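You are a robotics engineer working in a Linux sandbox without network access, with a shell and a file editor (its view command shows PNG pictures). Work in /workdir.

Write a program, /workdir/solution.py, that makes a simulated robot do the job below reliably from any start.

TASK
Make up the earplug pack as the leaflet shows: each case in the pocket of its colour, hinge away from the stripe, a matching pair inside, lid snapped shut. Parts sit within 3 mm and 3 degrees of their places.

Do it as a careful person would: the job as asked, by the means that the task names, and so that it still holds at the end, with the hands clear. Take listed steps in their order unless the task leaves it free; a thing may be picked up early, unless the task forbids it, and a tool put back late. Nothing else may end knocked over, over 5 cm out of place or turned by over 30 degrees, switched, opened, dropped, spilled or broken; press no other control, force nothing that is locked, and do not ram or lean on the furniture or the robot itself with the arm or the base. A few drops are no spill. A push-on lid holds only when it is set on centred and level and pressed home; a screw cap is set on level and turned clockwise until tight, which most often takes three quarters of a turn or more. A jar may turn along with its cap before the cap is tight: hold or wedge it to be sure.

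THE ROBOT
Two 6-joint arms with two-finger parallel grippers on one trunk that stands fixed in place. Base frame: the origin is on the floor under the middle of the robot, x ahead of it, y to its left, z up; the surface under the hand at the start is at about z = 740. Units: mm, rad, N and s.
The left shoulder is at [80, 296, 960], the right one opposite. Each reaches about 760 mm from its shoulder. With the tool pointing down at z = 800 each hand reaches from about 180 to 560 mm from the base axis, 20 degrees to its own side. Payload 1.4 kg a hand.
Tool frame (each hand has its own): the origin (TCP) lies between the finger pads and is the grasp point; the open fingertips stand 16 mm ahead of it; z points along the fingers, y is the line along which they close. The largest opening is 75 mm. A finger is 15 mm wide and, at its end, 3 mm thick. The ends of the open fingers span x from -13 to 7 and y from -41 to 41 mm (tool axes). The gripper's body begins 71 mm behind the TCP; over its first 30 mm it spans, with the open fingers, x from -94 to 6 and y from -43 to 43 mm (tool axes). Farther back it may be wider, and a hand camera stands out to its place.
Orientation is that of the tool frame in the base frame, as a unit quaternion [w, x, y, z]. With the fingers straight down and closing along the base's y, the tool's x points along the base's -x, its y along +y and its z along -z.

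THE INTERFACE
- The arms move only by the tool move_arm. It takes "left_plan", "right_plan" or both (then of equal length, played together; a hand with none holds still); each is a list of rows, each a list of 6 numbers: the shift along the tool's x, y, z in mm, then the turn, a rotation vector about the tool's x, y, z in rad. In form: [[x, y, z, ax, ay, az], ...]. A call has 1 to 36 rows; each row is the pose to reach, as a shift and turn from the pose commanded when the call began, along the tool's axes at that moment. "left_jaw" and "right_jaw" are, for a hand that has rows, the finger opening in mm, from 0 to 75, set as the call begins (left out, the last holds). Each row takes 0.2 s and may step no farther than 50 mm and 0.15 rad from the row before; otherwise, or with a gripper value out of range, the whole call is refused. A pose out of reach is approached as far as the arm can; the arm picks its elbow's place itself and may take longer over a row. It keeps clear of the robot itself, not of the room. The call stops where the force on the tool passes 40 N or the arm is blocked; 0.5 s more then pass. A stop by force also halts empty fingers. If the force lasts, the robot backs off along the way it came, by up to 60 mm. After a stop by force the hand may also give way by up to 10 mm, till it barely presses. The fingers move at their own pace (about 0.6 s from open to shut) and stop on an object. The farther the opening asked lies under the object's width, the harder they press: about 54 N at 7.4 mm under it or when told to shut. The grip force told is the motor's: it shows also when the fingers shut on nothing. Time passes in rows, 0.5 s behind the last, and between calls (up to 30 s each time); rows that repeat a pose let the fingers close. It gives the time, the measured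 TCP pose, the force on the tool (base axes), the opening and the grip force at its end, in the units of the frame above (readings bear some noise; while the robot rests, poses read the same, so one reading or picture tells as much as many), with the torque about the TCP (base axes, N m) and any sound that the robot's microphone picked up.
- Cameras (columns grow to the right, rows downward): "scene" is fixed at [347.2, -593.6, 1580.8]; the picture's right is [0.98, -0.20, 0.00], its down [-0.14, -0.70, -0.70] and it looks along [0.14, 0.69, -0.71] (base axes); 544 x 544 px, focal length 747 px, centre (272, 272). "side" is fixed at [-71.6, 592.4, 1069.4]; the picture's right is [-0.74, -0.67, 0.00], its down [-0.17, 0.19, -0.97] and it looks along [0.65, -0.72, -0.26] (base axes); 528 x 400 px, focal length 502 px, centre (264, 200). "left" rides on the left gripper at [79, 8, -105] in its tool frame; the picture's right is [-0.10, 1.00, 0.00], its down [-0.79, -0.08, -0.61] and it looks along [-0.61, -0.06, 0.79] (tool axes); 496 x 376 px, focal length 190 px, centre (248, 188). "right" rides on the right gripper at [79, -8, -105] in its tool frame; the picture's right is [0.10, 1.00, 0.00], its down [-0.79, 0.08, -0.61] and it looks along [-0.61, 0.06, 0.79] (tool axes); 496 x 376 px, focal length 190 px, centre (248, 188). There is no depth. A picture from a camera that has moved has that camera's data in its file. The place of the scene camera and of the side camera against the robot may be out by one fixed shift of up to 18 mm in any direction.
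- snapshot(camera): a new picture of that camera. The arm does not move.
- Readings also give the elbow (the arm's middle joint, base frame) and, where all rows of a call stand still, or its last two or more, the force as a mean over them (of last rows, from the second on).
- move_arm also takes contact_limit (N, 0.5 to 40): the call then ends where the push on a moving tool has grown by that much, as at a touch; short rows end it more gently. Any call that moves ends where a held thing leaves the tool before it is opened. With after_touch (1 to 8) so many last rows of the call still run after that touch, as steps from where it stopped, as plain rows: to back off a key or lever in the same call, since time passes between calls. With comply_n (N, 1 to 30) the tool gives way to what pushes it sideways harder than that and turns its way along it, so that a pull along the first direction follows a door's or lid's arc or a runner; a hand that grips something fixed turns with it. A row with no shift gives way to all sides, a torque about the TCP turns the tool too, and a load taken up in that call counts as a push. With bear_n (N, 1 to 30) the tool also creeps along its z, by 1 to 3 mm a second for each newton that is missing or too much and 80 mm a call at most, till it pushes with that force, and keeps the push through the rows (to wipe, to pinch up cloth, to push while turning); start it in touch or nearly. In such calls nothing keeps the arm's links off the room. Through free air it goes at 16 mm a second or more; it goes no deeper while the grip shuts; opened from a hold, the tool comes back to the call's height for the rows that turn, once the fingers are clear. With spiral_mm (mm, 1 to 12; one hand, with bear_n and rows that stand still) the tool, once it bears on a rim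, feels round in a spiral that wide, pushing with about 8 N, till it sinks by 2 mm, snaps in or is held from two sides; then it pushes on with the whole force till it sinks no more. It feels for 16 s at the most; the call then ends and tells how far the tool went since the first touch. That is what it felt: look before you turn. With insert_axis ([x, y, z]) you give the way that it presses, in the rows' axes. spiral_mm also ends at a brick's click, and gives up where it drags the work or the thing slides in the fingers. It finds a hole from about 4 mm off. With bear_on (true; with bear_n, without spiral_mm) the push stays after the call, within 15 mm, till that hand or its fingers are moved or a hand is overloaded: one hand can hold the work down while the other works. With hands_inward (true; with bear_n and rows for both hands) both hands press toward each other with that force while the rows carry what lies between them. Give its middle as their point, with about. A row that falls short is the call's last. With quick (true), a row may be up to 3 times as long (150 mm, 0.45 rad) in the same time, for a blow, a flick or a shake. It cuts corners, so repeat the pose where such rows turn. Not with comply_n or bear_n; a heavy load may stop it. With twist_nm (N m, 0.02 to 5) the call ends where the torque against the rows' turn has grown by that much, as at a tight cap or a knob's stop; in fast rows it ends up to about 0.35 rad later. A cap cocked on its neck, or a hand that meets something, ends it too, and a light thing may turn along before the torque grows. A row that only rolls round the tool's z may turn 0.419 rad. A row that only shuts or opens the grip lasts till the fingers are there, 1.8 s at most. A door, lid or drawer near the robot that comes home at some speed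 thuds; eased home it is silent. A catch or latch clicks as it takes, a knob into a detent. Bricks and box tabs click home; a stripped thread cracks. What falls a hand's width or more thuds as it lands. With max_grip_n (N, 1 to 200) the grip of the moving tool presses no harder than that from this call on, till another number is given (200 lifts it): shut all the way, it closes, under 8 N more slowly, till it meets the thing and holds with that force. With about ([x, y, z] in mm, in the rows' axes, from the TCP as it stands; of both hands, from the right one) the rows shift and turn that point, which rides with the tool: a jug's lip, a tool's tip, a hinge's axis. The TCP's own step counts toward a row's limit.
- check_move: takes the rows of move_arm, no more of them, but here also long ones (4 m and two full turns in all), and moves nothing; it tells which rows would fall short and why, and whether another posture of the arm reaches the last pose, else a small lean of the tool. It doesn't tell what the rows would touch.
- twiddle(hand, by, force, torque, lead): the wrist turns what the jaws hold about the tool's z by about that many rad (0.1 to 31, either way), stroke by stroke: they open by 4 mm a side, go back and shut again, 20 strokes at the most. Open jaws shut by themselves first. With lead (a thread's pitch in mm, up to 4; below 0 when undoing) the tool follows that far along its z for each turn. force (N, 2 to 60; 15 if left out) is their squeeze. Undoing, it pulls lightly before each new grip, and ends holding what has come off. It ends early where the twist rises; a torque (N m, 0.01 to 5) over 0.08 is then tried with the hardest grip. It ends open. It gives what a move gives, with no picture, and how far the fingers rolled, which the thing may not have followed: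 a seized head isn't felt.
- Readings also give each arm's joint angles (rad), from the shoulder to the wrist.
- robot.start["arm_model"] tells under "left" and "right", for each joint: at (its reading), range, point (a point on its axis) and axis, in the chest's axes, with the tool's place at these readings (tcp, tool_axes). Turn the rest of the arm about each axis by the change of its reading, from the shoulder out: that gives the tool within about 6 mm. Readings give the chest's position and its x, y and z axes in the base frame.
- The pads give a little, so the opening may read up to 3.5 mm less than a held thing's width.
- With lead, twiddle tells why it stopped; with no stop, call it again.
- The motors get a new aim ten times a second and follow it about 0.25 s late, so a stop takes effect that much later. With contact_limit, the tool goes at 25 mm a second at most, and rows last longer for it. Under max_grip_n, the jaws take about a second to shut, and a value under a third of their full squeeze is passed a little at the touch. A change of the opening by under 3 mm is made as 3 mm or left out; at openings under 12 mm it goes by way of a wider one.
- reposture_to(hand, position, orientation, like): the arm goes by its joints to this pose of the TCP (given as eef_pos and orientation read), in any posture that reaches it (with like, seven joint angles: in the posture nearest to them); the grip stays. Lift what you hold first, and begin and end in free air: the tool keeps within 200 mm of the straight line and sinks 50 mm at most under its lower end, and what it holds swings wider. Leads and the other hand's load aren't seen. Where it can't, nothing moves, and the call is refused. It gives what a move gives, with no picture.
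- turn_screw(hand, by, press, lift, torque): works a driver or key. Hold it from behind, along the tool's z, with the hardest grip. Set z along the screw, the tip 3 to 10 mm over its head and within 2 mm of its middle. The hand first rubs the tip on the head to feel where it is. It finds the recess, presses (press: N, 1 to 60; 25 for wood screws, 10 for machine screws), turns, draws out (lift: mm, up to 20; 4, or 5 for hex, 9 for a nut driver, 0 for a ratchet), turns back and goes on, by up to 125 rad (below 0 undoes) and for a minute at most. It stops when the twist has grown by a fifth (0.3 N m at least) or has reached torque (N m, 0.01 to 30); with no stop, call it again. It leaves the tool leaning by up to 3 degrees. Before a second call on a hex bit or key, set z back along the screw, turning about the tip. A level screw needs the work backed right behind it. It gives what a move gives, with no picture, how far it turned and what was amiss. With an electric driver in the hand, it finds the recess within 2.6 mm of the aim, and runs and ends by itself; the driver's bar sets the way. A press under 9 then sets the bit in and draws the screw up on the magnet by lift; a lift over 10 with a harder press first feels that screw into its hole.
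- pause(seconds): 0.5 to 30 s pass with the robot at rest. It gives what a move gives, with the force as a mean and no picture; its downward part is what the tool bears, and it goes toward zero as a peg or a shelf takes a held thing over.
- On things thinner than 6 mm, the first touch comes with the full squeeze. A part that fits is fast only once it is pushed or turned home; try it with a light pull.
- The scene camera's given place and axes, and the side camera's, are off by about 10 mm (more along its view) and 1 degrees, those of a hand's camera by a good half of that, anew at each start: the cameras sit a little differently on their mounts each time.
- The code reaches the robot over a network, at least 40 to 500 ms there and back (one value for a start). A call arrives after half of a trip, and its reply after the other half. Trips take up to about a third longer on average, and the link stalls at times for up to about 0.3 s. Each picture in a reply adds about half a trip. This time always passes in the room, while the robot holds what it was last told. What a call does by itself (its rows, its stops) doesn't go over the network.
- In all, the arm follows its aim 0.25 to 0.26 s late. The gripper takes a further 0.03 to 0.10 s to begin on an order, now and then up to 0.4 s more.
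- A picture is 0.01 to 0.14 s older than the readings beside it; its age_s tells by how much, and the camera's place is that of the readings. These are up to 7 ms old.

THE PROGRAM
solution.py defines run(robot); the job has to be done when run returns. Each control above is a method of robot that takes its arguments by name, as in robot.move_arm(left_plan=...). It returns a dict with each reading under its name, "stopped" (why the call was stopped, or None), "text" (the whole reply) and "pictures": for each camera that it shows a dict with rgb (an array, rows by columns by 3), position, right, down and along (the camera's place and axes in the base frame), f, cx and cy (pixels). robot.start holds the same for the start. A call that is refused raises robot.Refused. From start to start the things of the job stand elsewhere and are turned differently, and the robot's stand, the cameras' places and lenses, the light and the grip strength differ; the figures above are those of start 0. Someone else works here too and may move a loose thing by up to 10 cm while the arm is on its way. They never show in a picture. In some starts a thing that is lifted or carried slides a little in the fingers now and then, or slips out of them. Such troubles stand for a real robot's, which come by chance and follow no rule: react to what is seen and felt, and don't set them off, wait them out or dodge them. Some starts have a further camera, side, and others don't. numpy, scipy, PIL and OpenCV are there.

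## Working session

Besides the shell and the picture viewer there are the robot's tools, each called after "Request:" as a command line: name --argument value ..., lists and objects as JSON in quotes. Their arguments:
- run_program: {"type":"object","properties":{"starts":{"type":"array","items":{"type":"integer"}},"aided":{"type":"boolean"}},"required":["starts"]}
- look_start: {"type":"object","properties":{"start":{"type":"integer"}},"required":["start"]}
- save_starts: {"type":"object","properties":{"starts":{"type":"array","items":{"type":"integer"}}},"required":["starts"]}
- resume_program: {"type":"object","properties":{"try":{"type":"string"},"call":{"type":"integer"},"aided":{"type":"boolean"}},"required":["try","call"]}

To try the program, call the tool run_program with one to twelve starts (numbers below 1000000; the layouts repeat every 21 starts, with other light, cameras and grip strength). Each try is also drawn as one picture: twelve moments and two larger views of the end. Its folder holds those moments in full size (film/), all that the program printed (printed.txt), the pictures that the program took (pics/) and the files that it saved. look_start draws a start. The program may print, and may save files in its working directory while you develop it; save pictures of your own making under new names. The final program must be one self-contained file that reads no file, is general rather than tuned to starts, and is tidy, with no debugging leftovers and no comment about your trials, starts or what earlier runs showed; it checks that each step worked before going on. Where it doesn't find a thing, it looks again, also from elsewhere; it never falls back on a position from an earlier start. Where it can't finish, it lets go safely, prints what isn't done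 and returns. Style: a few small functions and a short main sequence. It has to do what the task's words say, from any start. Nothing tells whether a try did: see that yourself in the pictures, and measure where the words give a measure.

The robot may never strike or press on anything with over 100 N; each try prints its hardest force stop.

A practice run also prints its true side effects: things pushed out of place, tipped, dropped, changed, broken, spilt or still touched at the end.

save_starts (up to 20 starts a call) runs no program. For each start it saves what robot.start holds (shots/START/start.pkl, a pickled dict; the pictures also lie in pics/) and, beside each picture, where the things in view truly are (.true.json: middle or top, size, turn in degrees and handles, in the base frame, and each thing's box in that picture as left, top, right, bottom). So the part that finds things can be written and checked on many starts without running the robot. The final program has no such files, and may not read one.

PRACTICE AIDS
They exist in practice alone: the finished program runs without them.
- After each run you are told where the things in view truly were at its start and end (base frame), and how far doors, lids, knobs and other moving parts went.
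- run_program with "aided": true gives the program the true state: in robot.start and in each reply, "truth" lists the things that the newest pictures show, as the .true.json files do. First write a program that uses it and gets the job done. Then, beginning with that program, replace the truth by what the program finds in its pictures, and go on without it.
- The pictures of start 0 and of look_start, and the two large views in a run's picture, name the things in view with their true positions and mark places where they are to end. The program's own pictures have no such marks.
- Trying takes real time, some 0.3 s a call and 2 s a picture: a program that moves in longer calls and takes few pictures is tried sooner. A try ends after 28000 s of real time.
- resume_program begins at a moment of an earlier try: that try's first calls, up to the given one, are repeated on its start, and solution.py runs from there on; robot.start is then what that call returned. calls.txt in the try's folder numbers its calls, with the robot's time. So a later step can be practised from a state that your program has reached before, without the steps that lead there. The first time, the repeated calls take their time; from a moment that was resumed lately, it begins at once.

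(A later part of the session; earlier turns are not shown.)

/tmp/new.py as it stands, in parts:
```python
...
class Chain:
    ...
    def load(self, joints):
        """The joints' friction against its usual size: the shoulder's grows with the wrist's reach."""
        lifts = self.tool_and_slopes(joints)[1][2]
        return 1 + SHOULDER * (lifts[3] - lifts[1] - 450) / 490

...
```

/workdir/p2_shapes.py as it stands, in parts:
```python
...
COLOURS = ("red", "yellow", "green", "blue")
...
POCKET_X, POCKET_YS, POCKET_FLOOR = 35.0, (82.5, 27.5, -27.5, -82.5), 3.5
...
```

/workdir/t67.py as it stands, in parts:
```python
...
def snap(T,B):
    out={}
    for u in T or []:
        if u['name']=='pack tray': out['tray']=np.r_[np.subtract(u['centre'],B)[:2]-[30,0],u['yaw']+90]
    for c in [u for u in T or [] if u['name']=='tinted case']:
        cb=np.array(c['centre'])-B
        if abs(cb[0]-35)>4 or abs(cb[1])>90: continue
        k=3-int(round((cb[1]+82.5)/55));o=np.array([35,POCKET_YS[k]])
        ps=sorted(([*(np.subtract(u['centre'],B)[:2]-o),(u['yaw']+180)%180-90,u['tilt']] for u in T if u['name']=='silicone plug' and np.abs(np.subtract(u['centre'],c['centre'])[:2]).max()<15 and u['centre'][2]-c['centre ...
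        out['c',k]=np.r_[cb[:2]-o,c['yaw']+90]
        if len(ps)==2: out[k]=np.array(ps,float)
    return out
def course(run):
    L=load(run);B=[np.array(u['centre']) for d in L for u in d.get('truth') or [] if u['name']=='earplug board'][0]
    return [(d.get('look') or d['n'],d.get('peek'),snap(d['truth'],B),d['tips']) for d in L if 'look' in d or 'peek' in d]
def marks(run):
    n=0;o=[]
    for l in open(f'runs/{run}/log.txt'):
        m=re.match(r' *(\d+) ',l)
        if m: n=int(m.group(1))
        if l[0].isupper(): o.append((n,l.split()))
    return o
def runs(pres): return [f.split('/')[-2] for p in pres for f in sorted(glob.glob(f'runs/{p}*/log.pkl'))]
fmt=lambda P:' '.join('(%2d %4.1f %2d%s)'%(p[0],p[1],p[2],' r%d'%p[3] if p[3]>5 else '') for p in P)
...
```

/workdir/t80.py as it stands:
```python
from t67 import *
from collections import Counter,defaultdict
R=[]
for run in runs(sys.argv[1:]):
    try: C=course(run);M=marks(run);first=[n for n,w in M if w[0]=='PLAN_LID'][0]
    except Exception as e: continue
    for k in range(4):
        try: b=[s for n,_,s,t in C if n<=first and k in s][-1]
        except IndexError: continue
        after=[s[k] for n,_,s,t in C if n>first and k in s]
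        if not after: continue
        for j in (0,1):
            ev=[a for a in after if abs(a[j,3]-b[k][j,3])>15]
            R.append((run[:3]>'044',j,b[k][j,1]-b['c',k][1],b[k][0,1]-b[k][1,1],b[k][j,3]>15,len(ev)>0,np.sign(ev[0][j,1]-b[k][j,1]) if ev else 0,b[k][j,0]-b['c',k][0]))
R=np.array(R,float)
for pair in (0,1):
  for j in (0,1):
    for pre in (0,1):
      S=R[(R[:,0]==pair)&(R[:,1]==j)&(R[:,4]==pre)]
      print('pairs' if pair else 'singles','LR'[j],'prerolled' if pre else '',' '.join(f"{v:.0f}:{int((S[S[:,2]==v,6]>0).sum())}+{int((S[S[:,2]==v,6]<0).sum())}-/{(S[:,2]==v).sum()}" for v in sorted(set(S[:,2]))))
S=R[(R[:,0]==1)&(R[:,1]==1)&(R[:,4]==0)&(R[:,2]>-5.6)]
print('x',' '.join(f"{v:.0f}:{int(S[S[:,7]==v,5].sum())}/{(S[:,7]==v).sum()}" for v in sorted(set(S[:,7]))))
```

```bash
cd /workdir && python t70.py 047; python t80.py 035 038 046 052 055 057 058; cat t68.py; python t68.py 046 | tail -40 | cut -c1-200
```

```text
first state x 0.425 1.1155155758661552 y [ 6.08 -6.75] [0.79 1.68] yaw 0.8375 1.4785444700785975 rolled 11 40
A 30 none 0 miss 0 lid 27±6 lid0 146 rolls 2 of 60 dyaw 0.12±0.59 dx 0.10±0.30 dy 0.07±0.61 |dy|>2 2 case [-0.23  0.    0.03] [0.5  0.52 0.31]
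B 30 none 0 miss 1 lid 27±6 lid0 146 rolls 3 of 58 dyaw 0.55±0.85 dx 0.00±0.38 dy -0.09±0.61 |dy|>2 2 case [-0.14  0.1   0.  ] [0.43 0.55 0.45]
C 30 none 0 miss 0 lid 28±6 lid0 146 rolls 1 of 60 dyaw 0.44±0.85 dx -0.05±0.34 dy -0.08±0.65 |dy|>2 0 case [-0.13  0.    0.  ] [0.34 0.58 0.37]
D 30 none 0 miss 0 lid 25±5 lid0 145 rolls 2 of 60 dyaw 0.24±0.60 dx 0.00±0.26 dy -0.10±0.51 |dy|>2 2 case [-0.17  0.    0.  ] [0.52 0.45 0.37]
E 30 none 0 miss 1 lid 29±5 lid0 146 rolls 0 of 58 dyaw 0.33±0.82 dx -0.03±0.45 dy -0.09±0.47 |dy|>2 0 case [-0.14  0.03  0.03] [0.43 0.32 0.18]
F 30 none 0 miss 0 lid 28±5 lid0 145 rolls 3 of 60 dyaw 0.26±0.69 dx 0.00±0.26 dy 0.02±0.51 |dy|>2 2 case [-0.13  0.07  0.07] [0.43 0.44 0.36]
G 30 none 0 miss 0 lid 28±5 lid0 146 rolls 0 of 60 dyaw 0.35±0.75 dx 0.03±0.26 dy -0.18±0.59 |dy|>2 0 case [-0.1   0.07 -0.03] [0.4  0.51 0.41]
H 30 none 0 miss 0 lid 24±6 lid0 145 rolls 3 of 60 dyaw -0.26±1.30 dx -0.21±0.52 dy 0.12±0.59 |dy|>2 1 case [ 0.   -0.13 -0.37] [0.26 0.76 0.55]
singles L  5:0+0-/1 6:0+0-/7 7:0+1-/13 8:0+2-/32 9:0+3-/21 10:0+0-/4
singles L prerolled 2:0+0-/1 3:1+0-/6 4:0+0-/4 5:0+0-/3 6:1+0-/1
singles R  -10:0+0-/4 -9:0+0-/25 -8:0+0-/26 -7:0+0-/30 -6:0+1-/6 -5:0+0-/1
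singles R prerolled -3:0+0-/1
pairs L  4:1+0-/5 5:7+0-/30 6:1+0-/75 7:0+1-/45 8:0+0-/7 9:0+0-/1 10:0+0-/1
pairs L prerolled 5:0+0-/2 6:0+0-/3 7:0+0-/3 8:0+0-/1 9:0+1-/1
pairs R  -10:0+0-/1 -8:0+0-/3 -7:0+0-/22 -6:0+7-/55 -5:0+33-/66 -4:0+12-/19
pairs R prerolled -10:0+0-/1 -9:1+0-/3 -6:0+0-/3 -5:0+0-/1
x -3:0/1 -2:6/10 -1:16/26 0:15/24 1:7/17 2:1/5 3:0/2
from t67 import *
R={}
for run in runs(sys.argv[1:]):
    C=course(run);M=marks(run)
    for n0,w in M:
        if w[0]!='PLAN_LID': continue
        k=COLOURS.index(w[1]);cur={};line=[]
        for n,tag,s,t in C:
            if n>n0 and tag and tag!='over' and k in cur and k in s:
                d=s[k]-cur[k];dc=s['c',k]-cur['c',k];rolled=(np.abs(d[:,3])>20)
                R.setdefault(tag,[]).append((*dc,*d[:,0]-dc[0],*d[:,2],rolled.sum()))
                line.append(f"{tag[:5]} y{t[1,3]-POCKET_YS[k]:.1f} c{dc[:2].astype(int)}"+(f" a{d[:,2].astype(int)}" if d[:,2].any() else '')+(f" ROLL{s[k][:,3].astype(int)}" if rolled.any() else ''))
            cur.update(s)
            if n>n0 and tag=='left': break
        if any('ROLL' in l for l in line) or '-v' in os.environ.get('V',''): print(run[-4:],k,' | '.join(line))
for t,A in R.items():
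    A=np.array(A);print(t,len(A),'case',A[:,:2].mean(0).round(1),np.abs(A[:,:2]).mean(0).round(1),'rel x %.2f±%.2f'%(A[:,3:5].mean(),A[:,3:5].std()),'yaw %.2f±%.2f'%(A[:,5:7].mean(),A[:,5:7].std()),'rolls',A[:,7].sum())
1061 1 touch y1.7 c[-1  0] a[-1  0] | up y-0.4 c[0 0] a[ 0 -2] ROLL[1 1] | over  y1.3 c[0 0] a[1 1] | flat y1.2 c[ 2 -1] | press y2.3 c[0 0] | left y2.1 c[0 0]
1061 3 touch y1.3 c[-1  0] a[1 0] | up y0.6 c[0 0] a[1 0] ROLL[ 0 45] | over  y-0.2 c[ 0 -1] | flat y-0.2 c[2 2] | press y-0.6 c[0 0] | left y-0.2 c[0 0]
1062 0 touch y-1.5 c[-1  0] | up y-2.3 c[0 0] | over  y-0.3 c[0 0] a[1 1] ROLL[22 29] | flat y-1.2 c[1 0] ROLL[ 0 30] | press y-0.1 c[0 0] | left y-3.9 c[0 0]
1062 1 touch y0.8 c[0 0] a[1 1] ROLL[ 0 45] | up y-1.0 c[0 0] | over  y-1.1 c[0 0] | flat y1.2 c[0 0] | press y0.5 c[0 0] | left y-2.0 c[0 0]
1063 0 touch y-0.4 c[0 0] a[-1 -1] | up y0.5 c[ 0 -1] a[1 1] ROLL[45  0] | over  y-0.5 c[0 0] | flat y-0.1 c[2 0] a[1 1] | press y0.2 c[0 0] a[-1  0] | left y-1.1 c[0 0] a[1 0]
1063 1 touch y0.0 c[ 0 -1] | up y-0.7 c[0 0] a[1 1] ROLL[ 0 45] | over  y-0.2 c[0 0] a[1 0] | flat y-0.9 c[2 0] | press y-0.4 c[0 0] | left y-1.2 c[0 0]
1066 1 touch y0.2 c[-2  0] a[0 1] ROLL[45  0] | up y0.4 c[0 0] | over  y2.3 c[0 0] | flat y0.0 c[2 0] | press y0.3 c[0 0] | left y-0.5 c[0 0]
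touch 33 case [-0.8 -0.1] [0.9 0.2] rel x 0.36±0.59 yaw -0.20±0.80 rolls 2.0
up 33 case [-0.1  0.1] [0.1 0.2] rel x 0.08±0.32 yaw 0.29±0.81 rolls 4.0
over top 33 case [ 0. -0.] [0.  0.2] rel x -0.03±0.35 yaw 0.33±0.68 rolls 2.0
flat 33 case [ 1.3 -0.1] [1.3 0.4] rel x -0.18±0.39 yaw 0.08±0.32 rolls 1.0
pressed 41 case [-0.1 -0. ] [0.1 0. ] rel x 0.02±0.38 yaw -0.02±0.15 rolls 0.0
left 41 case [ 0.1 -0. ] [0.1 0. ] rel x -0.02±0.44 yaw 0.00±0.16 rolls 0.0
swept 8 case [ 0.8 -0.2] [0.8 0.5] rel x -0.19±0.53 yaw 0.56±1.12 rolls 0.0
```

```bash
cd /workdir && grep -n "CASE_\|HINGE\|LID_\|POCKET_\|PLUG_\|FINGER" p2_shapes.py | head -50; grep -n "SHUT_CASE red" -A32 runs/058_start1150/log.txt | cut -c1-220 | head -60
```

```text
11:POCKET_X, POCKET_YS, POCKET_FLOOR = 35.0, (82.5, 27.5, -27.5, -82.5), 3.5
15:STAND_TOP, PLUG_ON_STAND, PLUG_RADIUS = 10.9, 14.5, 5.55
16:CASE_HALF, CASE_HEIGHT, CASE_FLOOR = 17.5, 10.3, 2.4
17:HINGE = np.array([17.9, 0, CASE_HEIGHT])
18:LID_OPEN = np.radians(146.8)
38:    loops += [(oblong(4.97, 16.95, TRAY_TOP + 0.1) + [STRIPE_X, y, 0], "paint") for y in POCKET_YS]
55:CASE_BODY = np.vstack([rounded_square(16.9, 6.4, 1.5), rounded_square(15.6, 4.6, 11.3),
57:CASE_LID = np.vstack([rounded_square(17.1, 6.6, CASE_HEIGHT), rounded_square(17.1, 7.2, CASE_HEIGHT + 4.8),
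58:                      [(-15.85, 9, CASE_HEIGHT + 5.5), (-15.85, -9, CASE_HEIGHT + 5.5)]])
59:CASE_LINES = np.array([(32, 33), (34, 35), (68, 69)])
64:FINGER = np.array([(6, 15.8, -32), (6, 11.6, -22), (6, 7.4, -12), (6, 5.3, -1), (6, 4.0, 6), (6, 2.8, 13), (6, 1.95, 16),
66:FINGER_ROOT = np.array([(6, 0, -12), (6, 7.8, -12), (-27, 0, -12), (6, 27, -55), (6, 0, -55), (-60, 0, -55)])
69:FINGERTIP = np.array([6.0, 0, 16])
83:    lid: float = LID_OPEN
99:        corners = np.vstack([CASE_BODY, (CASE_LID - HINGE) @ turn([0, self.lid + lid_change, 0]).T + HINGE])
100:        return (corners - [CASE_HALF, 0, 0]) @ turn([0, self.on_lid, 0]).T + [CASE_HALF, 0, 0]
117:        return self.tray @ flat_pose(POCKET_X, self.pocket_ys[colour], POCKET_FLOOR)
679:SHUT_CASE red
680-FILL_CASE red
681-SEAT_CASE red
682-PLAN_LID red case
683- 459 r 20r (-162.3,-383.9,179.2|r0.2 p9.4 y2.9) dq[ -646 -1064  1177    28  -188  -679] miss[  2  -3   4 -12   0   0] w13.0 F[0 0 0] 
684- 460 l 24r (104.8,83.8,63.1|r-0.0 p30.0 y0.3) dq[  430  1110 -1136  -294   175   332] miss[ 1  0 -4  3 -2 -5] w14.4 F[ 7 -2  0] 
685- 461 look (103.8,84.2,60.9|r0.1 p29.6 y0.4) jump[-1.   0.4 -2.1] sh 0.96 chi 1.8 tray[-0.1  0.8] c0.6
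686- 462 l 9r (103.2,85.3,19.0|r0.2 p29.6 y-0.1) dq[   0   44   70 -121   -2   -6] miss[  1   2 -17   7   0   3] w14.4 F[-6  2 -1] 
687- 463 look (103.3,84.4,21.0|r0.2 p29.8 y-0.3) jump[ 0.2 -0.9  1.9] sh 0.96 chi 1.2 tray[-0.5  0.9] c0.6
688- 464 l 7r (102.5,84.5,10.6|r0.3 p29.5 y-0.0) dq[  1  17   1 -22   1   5] miss[ 0 -2 -2 -7 -2  1] w14.4 F[ 6 -1 -1] 
689- 465 look (102.2,84.8,9.6|r0.4 p29.4 y-0.0) jump[-0.3  0.3 -1. ] sh 0.95 chi 0.7 tray[-0.5  0.9] c0.6
690- 466 l 6r (102.2,84.7,9.0|r0.3 p29.6 y-0.1) dq[ 0 -5  0 -8 -2  0] miss[  0   0 -14   6  -1   2] w14.4 F[ 9 -3  0] 
691- 467 look (101.6,84.9,8.8|r0.3 p29.5 y-0.1) jump[-0.6  0.2 -0.2] sh 0.97 chi 1.4 tray[-0.5  0.9] c0.1
692- 468 l 6r (101.7,84.7,8.9|r0.2 p29.6 y0.1) dq[  0  -6   0 -10   0   3] miss[ 0 -4 -4 -6  0  0] w14.4 F[ 7 -3  1] 
693- 469 look (102.0,84.6,8.7|r0.1 p29.6 y0.1) jump[ 0.3 -0.2 -0.2] sh 0.96 chi 0.7 tray[-0.5  0.8] c0.5
694- 470 l 6r (104.3,84.3,10.4|r-0.1 p30.3 y0.1) dq[ 0 -6  0 -8  0  0] miss[ 1 -1 -7  6  0  0] w14.4 F[ 4 -3 -1] 
695- 471 look (104.4,83.7,11.4|r-0.1 p30.4 y0.0) jump[ 0.1 -0.6  1. ] sh 0.95 chi 1.0 tray[-0.5  0.9] c0.9
696- 472 l 30r (26.3,84.5,21.9|r0.2 p29.9 y0.2) dq[  59 -304  539 -219   27   52] miss[ 0  4 -4 -5 -4 -2] w14.4 F[ 1 -1  0] {'heard': 'click'}
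697- 473 l 7r (29.1,83.2,30.2|r-0.2 p30.8 y0.2) dq[  0 -16   0   0   0   0] miss[0 1 0 0 0 0] w14.4 F[ 4 -2  0] 
698- 474 l 8r (20.7,83.1,57.2|r-0.3 p30.8 y0.3) dq[  7 -75  11  66   3   6] miss[ 0  0 -4  5  0 -3] w14.4 F[ 2 -1 -1] 
699-INSPECT red case
700- 475 l 11r (8.3,128.2,52.0|r0.3 p11.6 y0.1) dq[-125  195 -400  502 -150  -85] miss[-1 -6 -1 -2 -4 -3] w14.4 F[ 4 -2  0] 
701- 476 look (8.9,128.2,51.9|r0.4 p11.8 y0.1) jump[ 0.5 -0.  -0.1] sh 0.95 chi 1.5 tray[-0.6  0.9] c0.4
702- 477 l 9r (6.6,37.8,52.2|r0.3 p11.4 y-0.1) dq[ 164  197 -388  197   24  161] miss[ -2   0 -11   0   0   0] w14.4 F[ 6 -3  0] 
703- 478 look (6.6,37.4,52.3|r0.2 p11.4 y-0.2) jump[-0.  -0.4  0. ] sh 0.98 chi 1.4 tray[-0.7  0.7] c0.4
704-       red case (33.7,82.7,4.7|r-0.4 p-3.6 y-0.0) d[-0.7 -0.6  1.2] lid 0 sh 0.94 ov 0.77 TRUE [34.  83.   3.8] t0 y0
705-       red case (33.3,82.9,3.3|r-0.2 p3.2 y0.5) d[-1.1 -0.4 -0.2] lid 147 sh 0.30 ov 0.45 TRUE [34.  83.   3.8] t0 y0
706-  TR shut_case red f [-27.8 -45.9  48.8] lid -0.0 case [34. 83.  9.] 0.0 0 tray [29.  1.] 0.0 P[  0. -10.   3.]0,36 P[0. 6. 3.]-1,0
707-CHECKPOINT 478
708-SHUT_CASE yellow
709-FILL_CASE yellow
710-SEAT_CASE yellow
711-PLAN_LID yellow case
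--
807:SHUT_CASE red
808-FILL_CASE red
809-SEAT_CASE red
810-  TR confirm_case red f [-26.2 -47.2  51.9] lid -0.0 case [34. 83.  9.] 0.0 0 tray [29.  1.] 0.0 P[  0. -10.   3.]0,45 P[0. 6. 3.]-1,0
811-CHECKPOINT 546
812-CONFIRM_CASE yellow
813-INSPECT yellow case
814- 547 l 6r (11.6,74.1,56.3|r-0.3 p12.3 y0.2) dq[-66 -92 178 -90 -14 -64] miss[ 5  6 -7  8  2  2] w14.4 F[ 4 -1  0] 
815- 548 look (12.2,76.4,56.4|r-0.3 p12.3 y0.4) jump[0.6 2.3 0.1] sh 0.94 chi 2.8 tray[-0.6  0.8] c0.3
816- 549 l 9r (5.4,-16.5,52.2|r0.3 p19.6 y-0.1) dq[ 187   91 -162  -25  109  160] miss[ -3  12 -33  11  -1  -1] w14.4 F[ 0  0 -1] 
817- 550 look (4.3,-19.2,52.0|r0.3 p19.5 y-0.5) jump[-1.1 -2.7 -0.3] sh 0.96 chi 1.2 tray[-0.7  0.7] c0.4
818-       yellow case (34.6,28.0,4.8|r-0.1 p-2.4 y0.2) d[ 0.2 -0.2  1.3] lid 0 sh 0.76 ov 0.73 TRUE [35.  28.   3.8] t0 y0
819-       yellow case (33.7,27.8,4.8|r0.2 p2.1 y-0.2) d[-0.7 -0.4  1.3] lid 147 sh 0.20 ov 0.43 TRUE [35.  28.   3.8] t0 y0
820-SHUT_CASE yellow
821-FILL_CASE yellow
822-SEAT_CASE yellow
823-  TR confirm_case yellow f [-30.  -47.4  48.5] lid -0.0 case [35. 28.  9.] 0.0 0 tray [29.  1.] 0.0 P[1. 9. 3.]-2,45 P[ 0. -7.  3.]-1,0
824-CHECKPOINT 550
825-CONFIRM_CASE green
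826-INSPECT green case
827- 551 l 6r (8.7,20.6,52.5|r0.1 p19.6 y0.3) dq[ -66 -110  200 -110  -17  -56] miss[  4   2 -13   4   0  -2] w14.4 F[ 2 -2  0] 
828- 552 look (9.1,22.1,52.4|r0.2 p19.6 y0.5) jump[ 0.4  1.5 -0.1] sh 0.96 chi 0.9 tray[-0.6  0.7] c0.6
829- 553 l 9r (6.5,-71.8,50.5|r0.2 p27.4 y-0.2) dq[ 176  166 -305   48  132  134] miss[ -2   4 -23   9   3   0] w14.4 F[ 1 -1  0] 
830- 554 look (6.3,-72.6,50.5|r0.2 p27.4 y-0.3) jump[-0.2 -0.8  0.1] sh 0.93 chi 0.4 tray[-0.7  0.7] c0.7
831-       green case (33.6,-26.1,4.7|r0.1 p-1.8 y0.2) d[-0.8  0.6  1.2] lid 0 sh 0.87 ov 0.74 TRUE [ 33.  -26.    3.8] t0 y0
832-       green case (32.4,-25.8,6.5|r-0.5 p-1.7 y-0.3) d[-2.  1.  3.] lid 146 sh 0.26 ov 0.45 TRUE [ 33.  -26.    3.8] t0 y0
```

```bash
cd /workdir && ls old old/v6 && grep -n "PLUG_SLOT\|SETTL\|OVER_RIM\|INTO_CASE\|\"plug\": Grip\|DRIFT" -r old/v6/p6_hand.py old/v6/p7_task.py old/v5/p6_hand.py old/v5/p7_task.py | cut -c1-220; grep -n "def fill_case" -B14 -A22 old/v6/p7_task.py; grep -n "^def put" -A32 old/v6/p6_hand.py
```

```text
old:
hooks.py
p1_geom.py
p2_shapes.py
p3_view.py
p4_find.py
p5_arm.py
p6_hand.py
p7_task.py
v10
v11
v12
v3
v4
v5
v6
v7
v8
v9

old/v6:
hooks.py
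p1_geom.py
p2_shapes.py
p3_view.py
p4_find.py
p5_arm.py
p6_hand.py
p7_task.py
old/v6/p6_hand.py:31:         "plug": Grip(10.7, 21, 14, 10, (1.8, 1.2, 0.8))}
old/v6/p7_task.py:5:PLUG_SLOT = 7.6  # from the middle of a case to each of its plugs
old/v6/p7_task.py:7:SETTLING = flat_pose(-2.6, 0, -2.6, np.radians(1.5))  # how a plug moves from the fingers to its rest
old/v6/p7_task.py:184:    taken = (inverse(pocket) @ first.pose)[1, 3] if first.placed else -PLUG_SLOT
old/v6/p7_task.py:185:    y = -np.copysign(np.clip(2 * PLUG_SLOT - abs(taken), PLUG_SLOT, 9), taken)
old/v6/p7_task.py:186:    return pocket @ pose((0, y, CASE_FLOOR + PLUG_RADIUS)) @ inverse(SETTLING) @ pose(axes=turn([0, NOSE_DOWN, 0]))
old/v5/p6_hand.py:31:         "plug": Grip(10.7, 21, 14, 10, (1.8, 1.2, 0.8))}
old/v5/p7_task.py:5:PLUG_SLOT = 7.2  # from the middle of a case to each of its plugs
old/v5/p7_task.py:7:SETTLING = flat_pose(-2.0, 0, -2.6, np.radians(1.5))  # how a plug moves from the fingers to its rest
old/v5/p7_task.py:175:    taken = (inverse(pocket) @ first.pose)[1, 3] if first.placed else -PLUG_SLOT
old/v5/p7_task.py:176:    y = -np.copysign(np.clip(2 * PLUG_SLOT - abs(taken), PLUG_SLOT, 9), taken)
old/v5/p7_task.py:177:    return pocket @ pose((0, y, CASE_FLOOR + PLUG_RADIUS)) @ inverse(SETTLING) @ pose(axes=turn([0, NOSE_DOWN, 0]))
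188-
189-def seat_case(arms, colour):
190-    scene = arms[0].scene
191-    case = scene.cases[colour]
192-    if not case.placed:
193-        find_pocket(arms, colour)
194-        bring(arms, case, lambda: scene.pocket(colour))
195-        inspect(arms, case)
196-        if case.placed and case.lid and scene.plugs[colour][0].placed:
197-            count_plugs(arms, colour)
198-    if not case.placed:
199-        raise Trouble(f"the {case} doesn't sit in its pocket")
200-
201-
202:def fill_case(arms, colour):
203-    scene = arms[0].scene
204-    seat_case(arms, colour)
205-    for plug in scene.plugs[colour]:
206-        if plug.lost:
207-            count_plugs(arms, colour)
208-        if not plug.placed:
209-            bring(arms, plug, lambda: free_slot(scene, colour))
210-            plug.lost = True
211-            count_plugs(arms, colour)
212-        if not plug.placed:
213-            raise Trouble(f"a {plug} isn't in its case")
214-
215-
216-def shut_case(arms, colour):
217-    case = arms[0].scene.cases[colour]
218-    fill_case(arms, colour)
219-    if case.lid:
220-        case.pose = arms[0].scene.pocket(colour)
221-        try:
222-            shut_lid(*plan_lid(arms, case))
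223-        finally:
224-            inspect(arms, case)
151:def put(arm, thing, grip, goal):
152-    """Fits a held thing into its place, goal()."""
153-    landing = LANDINGS[thing.kind]
154-
155-    def aim(height, hold):
156-        target = goal() @ hold
157-        target = at_height(target, max(target[2, 3], landing.lowest))
158-        return shifted(moved_by(target, swing * (height - 2)), [0, 0, 2]) if height else target
159-
160-    def land(gap):
161-        for _ in range(3):
162-            arm.lower(gap + landing.sink)
163-            *aside, gap = -difference(aim(0, look_at_held(arm, thing, grip)), arm.tips)[:3]
164-            if gap < leeway[2]:
165-                break
166-        return np.all(np.abs([*aside, gap]) < leeway)
167-
168-    swing = arm.swing(arm.joints_for(goal() @ grip.pose, arm.joints)[0])
169-    if thing.kind == "plug":
170-        travel(arm, shifted(aim(0, grip.pose), [-45 - aim(0, grip.pose)[0, 3], 0, 0]))
171-        grip = replace(grip, pose=look_at_held(arm, thing, grip))
172-    travel(arm, aim(HOVER, grip.pose))
173-    for tries in range(8):
174-        leeway = np.array(landing.leeway) * (1 + 0.08 * tries)
175-        arm.go(aim(HOVER, look_at_held(arm, thing, grip)), pace=8)
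176-        settle(arm, lambda: aim(HOVER, look_at_held(arm, thing, grip)), weights_for(landing.fit, swing=swing))
177-        if land(arm.tips[2, 3] - aim(0, inverse(thing.pose) @ arm.tips)[2, 3]):
178-            return let_go(arm, thing, grip, goal())
179-    raise Trouble(f"the {thing} doesn't go down into its place")
180-
181-
182-def rock_back(arm, case):
183-    """Brings a case that lies on its lid back onto its base, by drawing its raised wall down."""
```

```bash
cd /workdir && cat > t84.py <<'E'
"""singles: each plug at its release, before the lids, at the end"""
from t67 import *
def inc(T,B,k):
    cs=[u for u in T or [] if u['name']=='tinted case' and abs(u['centre'][0]-B[0]-35)<4 and abs(u['centre'][1]-B[1]-POCKET_YS[k])<5]
    if not cs: return None
    c=cs[0]
    return sorted(([*(np.subtract(u['centre'],c['centre'])[:2]),(u['yaw']+180)%180-90,u['tilt']] for u in T if u['name']=='silicone plug' and np.abs(np.subtract(u['centre'],c['centre'])[:2]).max()<15 and u['centre'][2]-c['centre'][2]<4.5),key=lambda p:-p[1])
R=[]
for run in runs(sys.argv[1:]):
    L=load(run);M=marks(run);B=[np.array(u['centre']) for d in L for u in d.get('truth') or [] if u['name']=='earplug board'][0]
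    K=[d for d in L if 'look' in d]
    lids=[n for n,w in M if w[0]=='PLAN_LID']
    if not lids: continue
    for k in range(4):
        S=[(d['look'],inc(d['truth'],B,k),d['tips'],d['side']) for d in K];S=[s for s in S if s[1] is not None]
        i1=[i for i,s in enumerate(S) if len(s[1])==1];i2=[i for i,s in enumerate(S) if len(s[1])==2]
        if not i1 or not i2: continue
        a=S[i1[0]];b=S[i2[0]];pre=[s for s in S if s[0]<=lids[0] and len(s[1])==2];e=S[i2[-1]]
        if not pre: continue
        ta=S[i1[0]-1][2];tb=S[i2[0]-1][2];a2=[S[i] for i in i1 if i<i2[0]][-1]
        R.append((a[1][0],a2[1][0],b[1],pre[-1][1],e[1],ta[2,3],tb[2,3]))
        if '-v' in os.environ.get('V',''): print(run[-4:],k,a[3][0],'z%.1f'%ta[2,3],fmt(a[1]),fmt(a2[1]),'z%.1f'%tb[2,3],fmt(b[1]),'|',fmt(pre[-1][1]),'|',fmt(e[1]))
a=np.array([r[0] for r in R]);b=np.array([r[2] for r in R]);p=np.array([r[3] for r in R]);e=np.array([r[4] for r in R])
def st(t,X):
    ok=X[:,3]<15;print(t,len(X),'rolled',(~ok).sum(),'x %.1f±%.1f y %.1f±%.1f yaw %.1f±%.1f'%tuple(v for j in range(3) for v in (X[ok,j].mean(),X[ok,j].std())),'|yaw-m|>3',(np.abs(X[ok,2]-X[ok,2].mean())>3.2).sum())
st('first',a)
for t,X in (('both',b),('pre',p),('end',e)):
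    st(t+' L',X[:,0]);st(t+' R',X[:,1])
E
python t84.py 035; V=-v python t84.py 038 | cut -c1-200
```

```text
first 47 rolled 7 x -1.2±1.4 y 7.5±0.9 yaw -0.2±2.0 |yaw-m|>3 7
both L 47 rolled 5 x -1.2±1.5 y 7.9±1.0 yaw -0.2±2.3 |yaw-m|>3 5
both R 47 rolled 1 x -0.2±1.0 y -7.6±1.1 yaw -1.2±1.3 |yaw-m|>3 1
pre L 47 rolled 6 x -1.2±1.5 y 8.0±1.0 yaw -0.3±2.0 |yaw-m|>3 5
pre R 47 rolled 1 x -0.2±1.1 y -7.7±1.0 yaw -1.1±1.7 |yaw-m|>3 2
end L 47 rolled 9 x -0.9±1.5 y 7.9±1.1 yaw 0.9±2.1 |yaw-m|>3 3
end R 47 rolled 2 x -0.1±1.2 y -7.8±0.9 yaw -0.0±2.1 |yaw-m|>3 6
1028 0 l z16.2 ( 0  8.0 -1) ( 0  8.0 -1) z17.1 ( 0  8.0 -1) ( 1 -9.0 -3) | ( 0  7.0  2) ( 1 -9.0 -4) | ( 0  8.0  3) ( 1 -8.0 -3)
1028 1 l z16.7 (-1  8.0  0) (-1  8.0  0) z16.3 ( 0 10.0  0) ( 0 -7.0  0) | ( 0 10.0 -1) ( 1 -7.0  2) | (-1  9.0  0) ( 0 -7.0  4)
1028 2 l z15.4 ( 1  9.0  3) ( 1  8.0  3) z16.2 ( 1  9.0  3) (-2 -8.0 -2) | ( 0  9.0  5) (-3 -8.0 -2) | ( 1  8.0  8) (-2 -9.0 -2)
1028 3 r z29.5 (-1  6.0 -1 r13) (-2  5.0  0) z16.2 (-1  8.0  0) ( 1 -9.0  0) | (-1  8.0  0) ( 1 -9.0  0) | (-2  7.0  2) ( 1 -8.0 -2)
1029 0 l z15.5 ( 0  9.0  0) ( 0  3.0  4 r45) z16.3 (-1  3.0  1 r45) ( 2 -9.0  1) | (-1  3.0  1 r45) ( 2 -9.0  1) | (-1  4.0  1 r45) ( 2 -9.0  1)
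1029 1 l z17.2 (-3  9.0 -1) (-3  9.0 -1) z17.8 (-3  9.0 -1) ( 0 -6.0 -1 r15) | (-3 10.0 -1) (-1 -5.0  0) | (-3  9.0 -1) (-1 -6.0  2)
1029 2 l z15.2 (-2  7.0 -1) (-2  7.0 -1) z16.6 (-2  8.0 -2) ( 0 -7.0 -2) | (-2  8.0 -2) ( 0 -7.0 -2) | (-2  8.0  2) ( 0 -7.0  2)
1029 3 l z16.9 (-1  3.0  0 r45) (-1  7.0  0) z16.4 ( 0  9.0 -3) ( 0 -7.0  1) | ( 0  9.0 -3) ( 0 -7.0  1) | ( 0  9.0  0) ( 0 -6.0  5)
1030 0 l z16.2 ( 0  7.0 -1) (-1  7.0  0) z16.9 (-1  7.0  0) (-1 -8.0 -1) | (-1  7.0  0) (-1 -8.0 -1) | ( 2  7.0  0) ( 2 -8.0  0)
1030 1 l z16.9 ( 1  7.0 -1) ( 1  7.0  0) z15.3 ( 0  7.0 -7) ( 0 -8.0 -4) | ( 0  7.0 -7) ( 0 -8.0 -4) | (-1  6.0 -5) ( 0 -8.0 -4)
1030 2 r z24.4 (-1  6.0 -1 r13) ( 0  5.0  1) z16.3 ( 0  5.0  1) (-1 -10.0 -1) | ( 0  5.0  1) (-1 -10.0 -1) | ( 0  6.0  1) (-1 -9.0 -2)
1030 3 r z23.5 ( 1  6.0 -1 r12) (-2  7.0 -1) z16.5 (-2  7.0 -1) ( 0 -10.0 -3) | (-2  7.0 -1) ( 0 -10.0 -3) | (-3  8.0  1) ( 0 -9.0 -3)
1031 0 l z17.1 ( 3  8.0  0) ( 3  8.0  0) z16.4 ( 3  8.0  0) ( 1 -7.0 -1) | ( 3  8.0  0) ( 1 -7.0 -1) | ( 3  8.0  0) ( 1 -7.0  1)
1031 1 l z26.3 ( 2  8.0 -1 r13) (-1  4.0 -4 r45) z16.8 (-1  4.0 -4 r45) ( 1 -9.0 -1) | (-1  9.0 -4) ( 1 -9.0 -3) | ( 0  9.0  0) ( 1 -8.0 -5)
1031 2 l z16.3 ( 2  6.0 -2) (-1  4.0  3 r45) z17.2 (-1  4.0  3 r45) ( 2 -8.0  1) | (-1  4.0  3 r45) ( 2 -8.0  1) | ( 0  4.0  2 r45) ( 3 -8.0  0)
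1031 3 l z16.3 (-1  8.0 -1) (-1  8.0 -1) z27.8 (-1  8.0 -1) ( 2 -8.0 -1 r14) | (-2  9.0 -1) (-1 -7.0 -1) | (-1  7.0  1) ( 0 -7.0  1)
1032 0 l z15.8 ( 0  8.0 -1) ( 0  8.0 -1) z15.6 ( 0  8.0 -1) ( 0 -7.0 -2) | ( 0  8.0 -1) ( 0 -7.0 -2) | ( 1  4.0  0 r37) ( 1 -7.0  0)
1032 1 l z15.5 ( 1  8.0  5) ( 1  8.0  5) z15.5 ( 1  9.0  4) (-2 -7.0 -1) | ( 1  9.0  4) (-2 -7.0 -1) | ( 2  8.0  7) (-2 -7.0  3)
1032 2 l z15.4 ( 2  8.0 -12) (-1  5.0 -9 r45) z17.0 (-1  5.0 -9 r45) (-2 -8.0 -1) | (-1  5.0 -9 r45) (-2 -8.0 -1) | ( 0  4.0 -9 r45) (-1 -9.0 -1)
1032 3 r z17.0 (-3  1.0 -1 r45) (-3  2.0 -1 r45) z16.8 (-2  6.0  4 r23) ( 0 -6.0  6) | (-2  6.0  4 r23) ( 0 -6.0  6) | (-2  8.0  3) ( 1 -6.0  7)
1033 0 l z16.2 (-3  9.0  0) (-3  9.0  0) z16.1 (-3  9.0  0) (-1 -7.0 -2) | (-3  9.0  0) ( 0 -7.0 -1) | (-2  9.0  1) ( 0 -7.0  1)
1033 1 r z16.5 ( 0  7.0 -1) ( 0  7.0 -1) z15.7 ( 0  7.0 -1) ( 1 -9.0 -1) | ( 0  7.0  1) ( 1 -9.0 -1) | (-1  6.0  4) ( 1 -10.0 -1)
1033 2 r z28.3 ( 0  5.0 -1 r13) (-2  7.0 -3) z16.6 (-2  7.0 -3) ( 1 -9.0 -1) | (-2  7.0 -3) ( 1 -9.0 -1) | (-2  6.0  0) ( 1 -9.0 -3)
1033 3 r z16.2 (-1  9.0  1) (-1  9.0  1) z16.3 (-1  9.0  1) ( 2 -7.0 -1) | (-1  9.0  1) ( 2 -7.0 -1) | (-2  9.0  2) ( 1 -8.0  3)
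1034 0 l z15.6 ( 1  8.0  0) ( 1  8.0  0) z16.7 ( 1  8.0  0) ( 1 -7.0 -2) | ( 1  7.0  2) ( 1 -8.0  1) | ( 1  6.0  2) ( 1 -8.0  2)
1034 1 l z16.5 (-2  4.0 -1 r45) (-2  4.0 -2 r45) z15.8 (-2  4.0 -2 r45) ( 0 -9.0 -2) | (-2  4.0 -2 r45) ( 0 -9.0 -3) | (-2  4.0 -1 r45) ( 0 -9.0 -2)
1034 2 l z24.2 ( 1  9.0 -2 r12) ( 0  3.0  1 r45) z17.2 (-1  2.0  1 r45) ( 0 -9.0  1) | (-1  2.0  1 r45) ( 0 -9.0  1) | ( 0  2.0  1 r45) ( 1 -9.0  1)
1034 3 r z15.9 ( 0  7.0  2) ( 0  7.0  4) z16.2 ( 0  7.0  3) ( 1 -9.0 -1) | ( 0  7.0  3) ( 1 -9.0 -1) | ( 0  7.0  5) ( 1 -8.0 -1)
1035 0 l z16.0 (-1  8.0 -3) (-2  4.0 -2 r45) z15.6 (-2  4.0 -3 r45) ( 0 -9.0 -2) | (-3  4.0 -3 r45) (-1 -9.0 -2) | (-1  4.0 -2 r45) ( 0 -8.0 -2)
1035 1 l z18.4 (-1  8.0 -2 r12) (-1  8.0 -1) z28.0 (-1  8.0 -1) ( 1 -8.0 -1 r13) | (-1  8.0  0) ( 0 -7.0  2) | (-1  8.0  3) ( 0 -7.0  4)
1035 2 l z27.6 ( 0 10.0 -1 r13) (-4  8.0 -1) z17.0 (-4  8.0 -1) (-1 -8.0 -1) | (-3  8.0 -1) (-1 -8.0  0) | (-3  8.0  0) ( 0 -8.0  2)
1035 3 r z17.3 (-2  7.0 -2) ( 1  6.0  5) z16.1 ( 1  6.0  5) ( 0 -10.0 -1) | ( 1  6.0  5) ( 0 -10.0 -1) | ( 1  7.0  8) ( 0 -9.0 -2)
1038 0 l z16.6 (-2  7.0 -2) (-4  1.0  1 r47) z17.1 (-3  3.0  2 r45) ( 1 -9.0  3 r6) | (-3  3.0  2 r45) ( 1 -8.0  3) | (-3  2.0  2 r45) ( 1 -9.0  3)
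1038 1 l z16.3 (-3  8.0  0) (-3  8.0  0) z15.8 (-3  8.0  0) ( 1 -7.0  0) | (-2  8.0  0) ( 1 -7.0 -2) | (-2  8.0  3) ( 1 -7.0  2)
1038 2 l z16.0 (-3  8.0 -1) (-3  8.0 -1) z16.7 (-3  8.0 -1) ( 0 -9.0 -2) | (-2  8.0 -1) ( 0 -8.0 -4) | (-3  9.0  0) ( 0 -8.0 -2)
1038 3 r z16.9 (-1  3.0 -1 r45) (-1  2.0 -1 r45) z17.2 (-1  3.0 -1 r45) ( 2 -9.0  0) | (-1  3.0 -1 r45) ( 2 -9.0  0) | (-1  2.0  0 r45) ( 2 -10.0  1)
1039 1 l z17.0 (-1  6.0 -1 r22) ( 0  9.0  0) z16.9 ( 0  8.0  0) ( 3 -8.0 -1) | ( 0  9.0  0) ( 3 -7.0 -1) | (-1  7.0  4) ( 3 -8.0  0)
1039 2 r z16.6 ( 0  7.0 -3) ( 0  8.0 -2) z15.8 ( 0  8.0 -2) (-2 -9.0 -2) | ( 0  8.0 -2) (-2 -9.0 -2) | ( 0  7.0 -1) (-3 -9.0 -3)
1039 3 r z26.7 ( 0  6.0 -2 r12) (-3  7.0 -1) z16.4 (-4  7.0 -1) ( 0 -9.0 -1) | (-4  7.0 -1) ( 0 -9.0 -1) | (-3  7.0  0) ( 1 -8.0  0)
1040 1 l z17.2 ( 3  8.0  0) ( 3  8.0  0) z24.1 ( 3  8.0  0) (-1 -5.0 -2 r10) | ( 3  9.0  0) ( 0 -8.0  0) | ( 3 10.0  0) ( 1 -7.0  1)
1040 2 l z24.5 ( 0  8.0 -3 r13) ( 4  6.0 -2) z15.4 ( 2  8.0  0) (-1 -9.0  4) | ( 2  8.0  0) (-1 -9.0  4) | ( 3  8.0 -1) (-1 -9.0  2)
1040 3 r z15.8 (-2  8.0 -2) (-2  8.0  1) z17.2 (-2  8.0  1) (-3 -9.0 -1) | (-2  8.0  1) (-3 -9.0 -1) | (-2  8.0  2) (-3 -9.0 -1)
1044 0 l z15.4 (-2  6.0 -3) (-2  6.0 -3) z16.1 (-2  6.0 -3) (-1 -9.0 -1) | (-2  6.0 -3) (-1 -9.0 -1) | (-1  6.0  0) ( 0 -8.0  0)
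1044 1 l z16.8 (-2  8.0 -2) (-2  8.0 -2) z15.5 (-2  8.0 -2) ( 0 -7.0 -2) | (-2  8.0 -2) ( 0 -7.0 -2) | (-2  8.0  0) ( 0 -7.0  1)
1044 2 l z15.9 (-3  8.0  0) (-3  8.0  0) z16.1 (-3  8.0  0) ( 0 -8.0 -1) | (-3  8.0  0) ( 0 -8.0 -1) | (-2  8.0  3) ( 0 -8.0  1)
1044 3 l z16.0 ( 0  8.0 -3) ( 0  8.0 -3) z16.7 ( 0  8.0 -3) ( 1 -7.0 -1) | ( 0  8.0 -3) ( 1 -7.0 -1) | ( 0  7.0  1) ( 2 -8.0  1)
first 46 rolled 5 x -0.4±1.6 y 7.6±1.1 yaw -1.1±2.3 |yaw-m|>3 3
both L 46 rolled 10 x -0.8±1.7 y 7.8±1.0 yaw -0.5±2.1 |yaw-m|>3 5
both R 46 rolled 1 x 0.2±1.3 y -8.2±1.1 yaw -0.8±1.7 |yaw-m|>3 4
pre L 46 rolled 9 x -0.8±1.6 y 7.9±1.1 yaw -0.3±2.3 |yaw-m|>3 6
pre R 46 rolled 0 x 0.1±1.3 y -8.1±1.1 yaw -0.7±1.9 |yaw-m|>3 6
end L 46 rolled 9 x -0.7±1.7 y 7.7±1.0 yaw 1.6±2.6 |yaw-m|>3 5
end R 46 rolled 0 x 0.3±1.3 y -8.0±1.0 yaw 0.3±2.4 |yaw-m|>3 10
```

```bash
cd /workdir && cat > t85.py <<'E'
"""own-lid rolls of plugs at risk against arm, plane angle, lean; and events that yaw plugs before the lids"""
from t67 import *
R=[]
for run in runs(sys.argv[1:]):
    try: C=course(run);M=marks(run);lids=[(n,w) for n,w in M if w[0]=='PLAN_LID']
    except Exception as e: continue
    L=load(run)
    for i,(n0,w) in enumerate(lids[:4]):
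        k=COLOURS.index(w[1]);n1=lids[i+1][0] if i+1<len(lids) else n0+40
        try:
            b=[s for n,_,s,t in C if n<=n0+6 and k in s][-1];e=[s for n,_,s,t in C if n<=n1 and k in s][-1]
            sw=[d for d in L if 'cmd' in d and n0<d['n']<n1 and len(d['cmd'])>=29 and d['tips'][2,3]<30 and d['tips'][0,3]<45][0]
        except IndexError: continue
        y=b[k][:,1]-b['c',k][1];j=np.argmin(np.abs(y))
        rolled=np.abs(e[k][:,3]-b[k][:,3])>15
        R.append((sw['side']=='left',k,np.degrees(sw['q0'][0]),sw['q0'][2],np.degrees(np.arctan2(sw['tips'][0,2],-sw['tips'][2,2])),abs(y[j]),j,b[k][j,3]>15,rolled.any(),(e[k][:,2]-b[k][:,2])[~rolled].mean() if not rolled.all() else 0,y[0]-y[1],b['c',k][0],sw['tips'][1,3]-POCKET_YS[k]))
R=np.array(R,float);S=R[(R[:,5]<=5.1)&(R[:,7]==0)]
print(len(R),len(S),S[:,8].mean())
def by(name,col,edges,S=S):
    print(name,' '.join(f"[{a},{b}):{int(S[(S[:,col]>=a)&(S[:,col]<b),8].sum())}/{((S[:,col]>=a)&(S[:,col]<b)).sum()}" for a,b in zip(edges,edges[1:])))
by('left',0,[0,1,2]);by('case',1,[0,1,2,3,4]);by('J1',2,[-50,-30,-25,-20,0,20,25,30,50]);by('elbow',3,[0,.9,1,1.1,1.2,2]);by('lean',4,[0,32,36,40,50]);by('plug',6,[0,1,2]);by('gap',10,[10,11.5,12.5,13.5,20]);by('casex',11,[-3,-1.5,-.5,3]);by('endy',12,[-5,-1,0,1,2,5])
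for side in (0,1):
  for j in (0,1):
    T=S[(S[:,0]==side)&(S[:,6]==j)];print('rl'[side],'LR'[j],int(T[:,8].sum()),len(T))
  T=R[R[:,0]==side];print('dyaw',T[:,9].mean(),T[:,9].std())
E
python t85.py 052 055 057 058; cat pl.py | head -30; python pl.py 058_start1147 | cut -c1-200 | head -50
```

```text
134 72 0.3472222222222222
left [0,1):6/21 [1,2):19/51
case [0,1):9/23 [1,2):7/18 [2,3):5/13 [3,4):4/18
J1 [-50,-30):0/0 [-30,-25):0/0 [-25,-20):0/0 [-20,0):0/0 [0,20):5/12 [20,25):4/11 [25,30):10/33 [30,50):6/16
elbow [0,0.9):1/6 [0.9,1):16/42 [1,1.1):8/23 [1.1,1.2):0/1 [1.2,2):0/0
lean [0,32):3/11 [32,36):7/13 [36,40):9/28 [40,50):6/20
plug [0,1):4/22 [1,2):21/50
gap [10,11.5):14/46 [11.5,12.5):11/23 [12.5,13.5):0/2 [13.5,20):0/1
casex [-3,-1.5):7/27 [-1.5,-0.5):10/30 [-0.5,3):8/15
endy [-5,-1):2/5 [-1,0):7/17 [0,1):11/37 [1,2):5/11 [2,5):0/2
r L 2 10
r R 4 11
dyaw 0.6904761904761905 0.8088232262601442
l L 2 12
l R 17 39
dyaw 0.7010869565217391 0.8144742990069798
"""time course of plugs inside the cases: python pl.py 021_start8"""
from show import *
def course(run):
    L=load(run);B=None;last={};out={}
    for d in L:
        if 'look' not in d: continue
        T=d['truth'] or []
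        for u in T:
            if u['name']=='earplug board': B=np.array(u['centre'])
        for c in [u for u in T if u['name']=='tinted case']:
            cb=np.array(c['centre'])-B
            if abs(cb[0]-35)>4 or abs(cb[1])>90: continue
            k=int(round((cb[1]+82.5)/55))
            lid=[u['now'] for u in T if u['name'].endswith('lid') and abs(u['pivot'][1]-c['centre'][1])<10]
            ps=sorted(((*np.subtract(u['centre'],c['centre'])[1::-1].astype(int),int(u['yaw']+90),u['tilt']) for u in T if u['name']=='silicone plug' and np.abs(np.subtract(u['centre'],c['centre'])[:2]).max()<15 and u['centre'][2]-c['centre'][2]<4.5),reverse=True)
            s=' '.join(f'y{p[0]} x{p[1]} {p[2]}°'+(f' r{p[3]}' if p[3] else '')+';' for p in ps)+(f' L{lid[0]:.0f}' if lid and lid[0]<100 else '')
            key=(tuple(p[2] for p in ps),bool(lid and lid[0]<100))
            if len(ps)>=len(last.get(k,((),))[0]) and ps and key!=last.get(k): out.setdefault(k,[]).append(f"{d['look']}: {s}");last[k]=key
    return out
if __name__=='__main__':
    for k,v in course(sys.argv[1]).items(): print(k,' | '.join(v))
3 221: y7 x-1 -1°; y-6 x-1 -1°; | 377: y7 x-1 -1°; y-6 x-1 0°; | 408: y7 x-1 -1°; y-6 x-1 2°; | 480: y6 x-1 0° r8; y-6 x-1 3°; | 485: y7 x-1 2°; y-7 x-1 4°; | 610: y7 x-1 4°; y-7 x0 4°; L-0 | 625: y7 
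2 310: y6 x0 -1°; y-6 x0 -1°; | 377: y6 x-1 0°; y-6 x-2 1°; | 408: y7 x-1 3°; y-6 x-2 2°; | 480: y6 x0 3° r5; y-7 x-1 3° r1; | 481: y6 x0 1°; y-7 x-1 3°; | 483: y7 x-1 2° r5; y-7 x-2 4°; | 485: y6 x-1
1 374: y5 x-1 -2°; y-6 x-3 -1° r47; | 516: y6 x1 -2°; y-6 x-1 -2° r45; | 640: y6 x1 -2°; y-5 x-1 -2° r45; L-0 | 664: y5 x1 -2°; y-6 x-1 -2° r45; | 670: y5 x1 -2°; y-6 x-1 -2° r45; L-0
0 597: y5 x-1 -1°; y-7 x1 -1°; | 610: y4 x-1 0°; y-7 x0 1°; | 625: y5 x-1 1°; y-7 x1 2°; | 659: y10 x-1 0° r45; y-7 x1 2°; L-0 | 664: y10 x-1 0° r45; y-7 x1 2°; | 674: y10 x-1 0° r45; y-7 x1 2°; L-0
```

```bash
cd /workdir && cat lg.sh; ./lg.sh 058_start1147 468 488 | cut -c1-190; echo ....; ./lg.sh 058_start1147 400 409 | cut -c1-190; python pl.py 058_start1144 | cut -c1-260
```

```text
#!/bin/sh
# lg.sh RUN from to : log between two call numbers, short form
awk -v a=$2 -v b=$3 '/^ *[0-9]+ /{n=$1} n>=a&&n<=b' runs/$1/log.txt | grep -v "${4:-^ *[0-9]* look}" | sed 's/ dq\[.*miss\[[^]]*\]//; s/ lid 14[0-9]//' | cut -c1-140
 470 r 6r (32.9,-26.2,23.8|r0.3 p27.3 y-1.0) w21.9 F[5 2 0] 
 472 r 7r (29.3,-27.9,15.1|r-0.2 p26.6 y-1.0) w21.9 F[-3 -2 -1] 
 475 r 6r (34.7,-24.3,31.7|r0.8 p28.1 y-1.0) w21.9 F[-5 -4  0] 
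 477 r 6r (32.0,-25.6,24.7|r0.4 p27.4 y-1.1) w21.9 F[-7 -5 -1] 
 479 r 7r (29.2,-28.7,14.7|r-0.3 p26.6 y-1.2) w21.9 F[6 5 0] 
 482 r 6r (27.8,-29.1,17.4|r-0.4 p26.5 y-1.0) w21.9 F[ 8  5 -1] 
 484 r 6r (31.5,-27.2,22.2|r0.2 p27.6 y-1.1) w21.9 F[-5 -3 -1] 
 486 r 6r (32.1,-26.9,23.2|r0.3 p27.7 y-1.1) w21.9 F[6 4 0] 
 488 r 6r (33.6,-25.9,25.8|r0.6 p28.2 y-1.1) w21.9 F[ 0 -1  0] 
....
 401 r 6r (32.8,-25.4,23.5|r0.4 p26.9 y-1.0) w21.6 F[ 8  6 -1] 
 403 pause 
 405 r 6r (33.3,-26.1,25.9|r0.3 p27.3 y-1.2) w21.6 F[-4 -4 -1] 
 407 r 8r (29.7,-28.8,11.9|r-0.5 p26.2 y-1.2) w21.6 F[ 2  1 -1] 
3 219: y6 x0 -1°; y-6 x-1 0°; | 291: y5 x0 0°; y-7 x-1 2°; | 324: y6 x0 2°; y-7 x-2 3°; | 521: y5 x0 2°; y-7 x-2 3°; L-0 | 539: y5 x0 2°; y-7 x-2 3°; | 568: y5 x0 2°; y-7 x-1 4°; | 573: y5 x0 2°; y-7 x-1 4°; L-0 | 579: y5 x0 2°; y-7 x-1 4°;
2 350: y5 x-1 -1° r45; y-6 x-2 -1°; | 537: y6 x-1 -2° r45; y-6 x-2 1°; L-0 | 554: y6 x-1 -2° r45; y-6 x-2 1°; | 557: y6 x-1 -2° r45; y-6 x-2 1°; L-0 | 570: y6 x-1 -2° r45; y-6 x-2 1°; | 573: y6 x-1 -2° r45; y-6 x-2 1°; L-0 | 584: y6 x-1 -2° r45; y-6 x-2 1°; | 
1 424: y6 x0 -1°; y-6 x-1 -1°; | 552: y6 x-1 1°; y-10 x-2 0° r45; L-0 | 573: y6 x0 1°; y-9 x-2 0° r45; | 579: y6 x0 1°; y-9 x-2 0° r45; L-0
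0 504: y5 x-1 -1°; y-7 x-1 -1°; | 552: y10 x-1 0° r45; y-7 x-1 0°; | 568: y4 x-1 0°; y-8 x-1 0°; L-0 | 573: y4 x-1 0°; y-8 x-1 0°; | 584: y4 x-1 0°; y-8 x-1 0°; L-0
```

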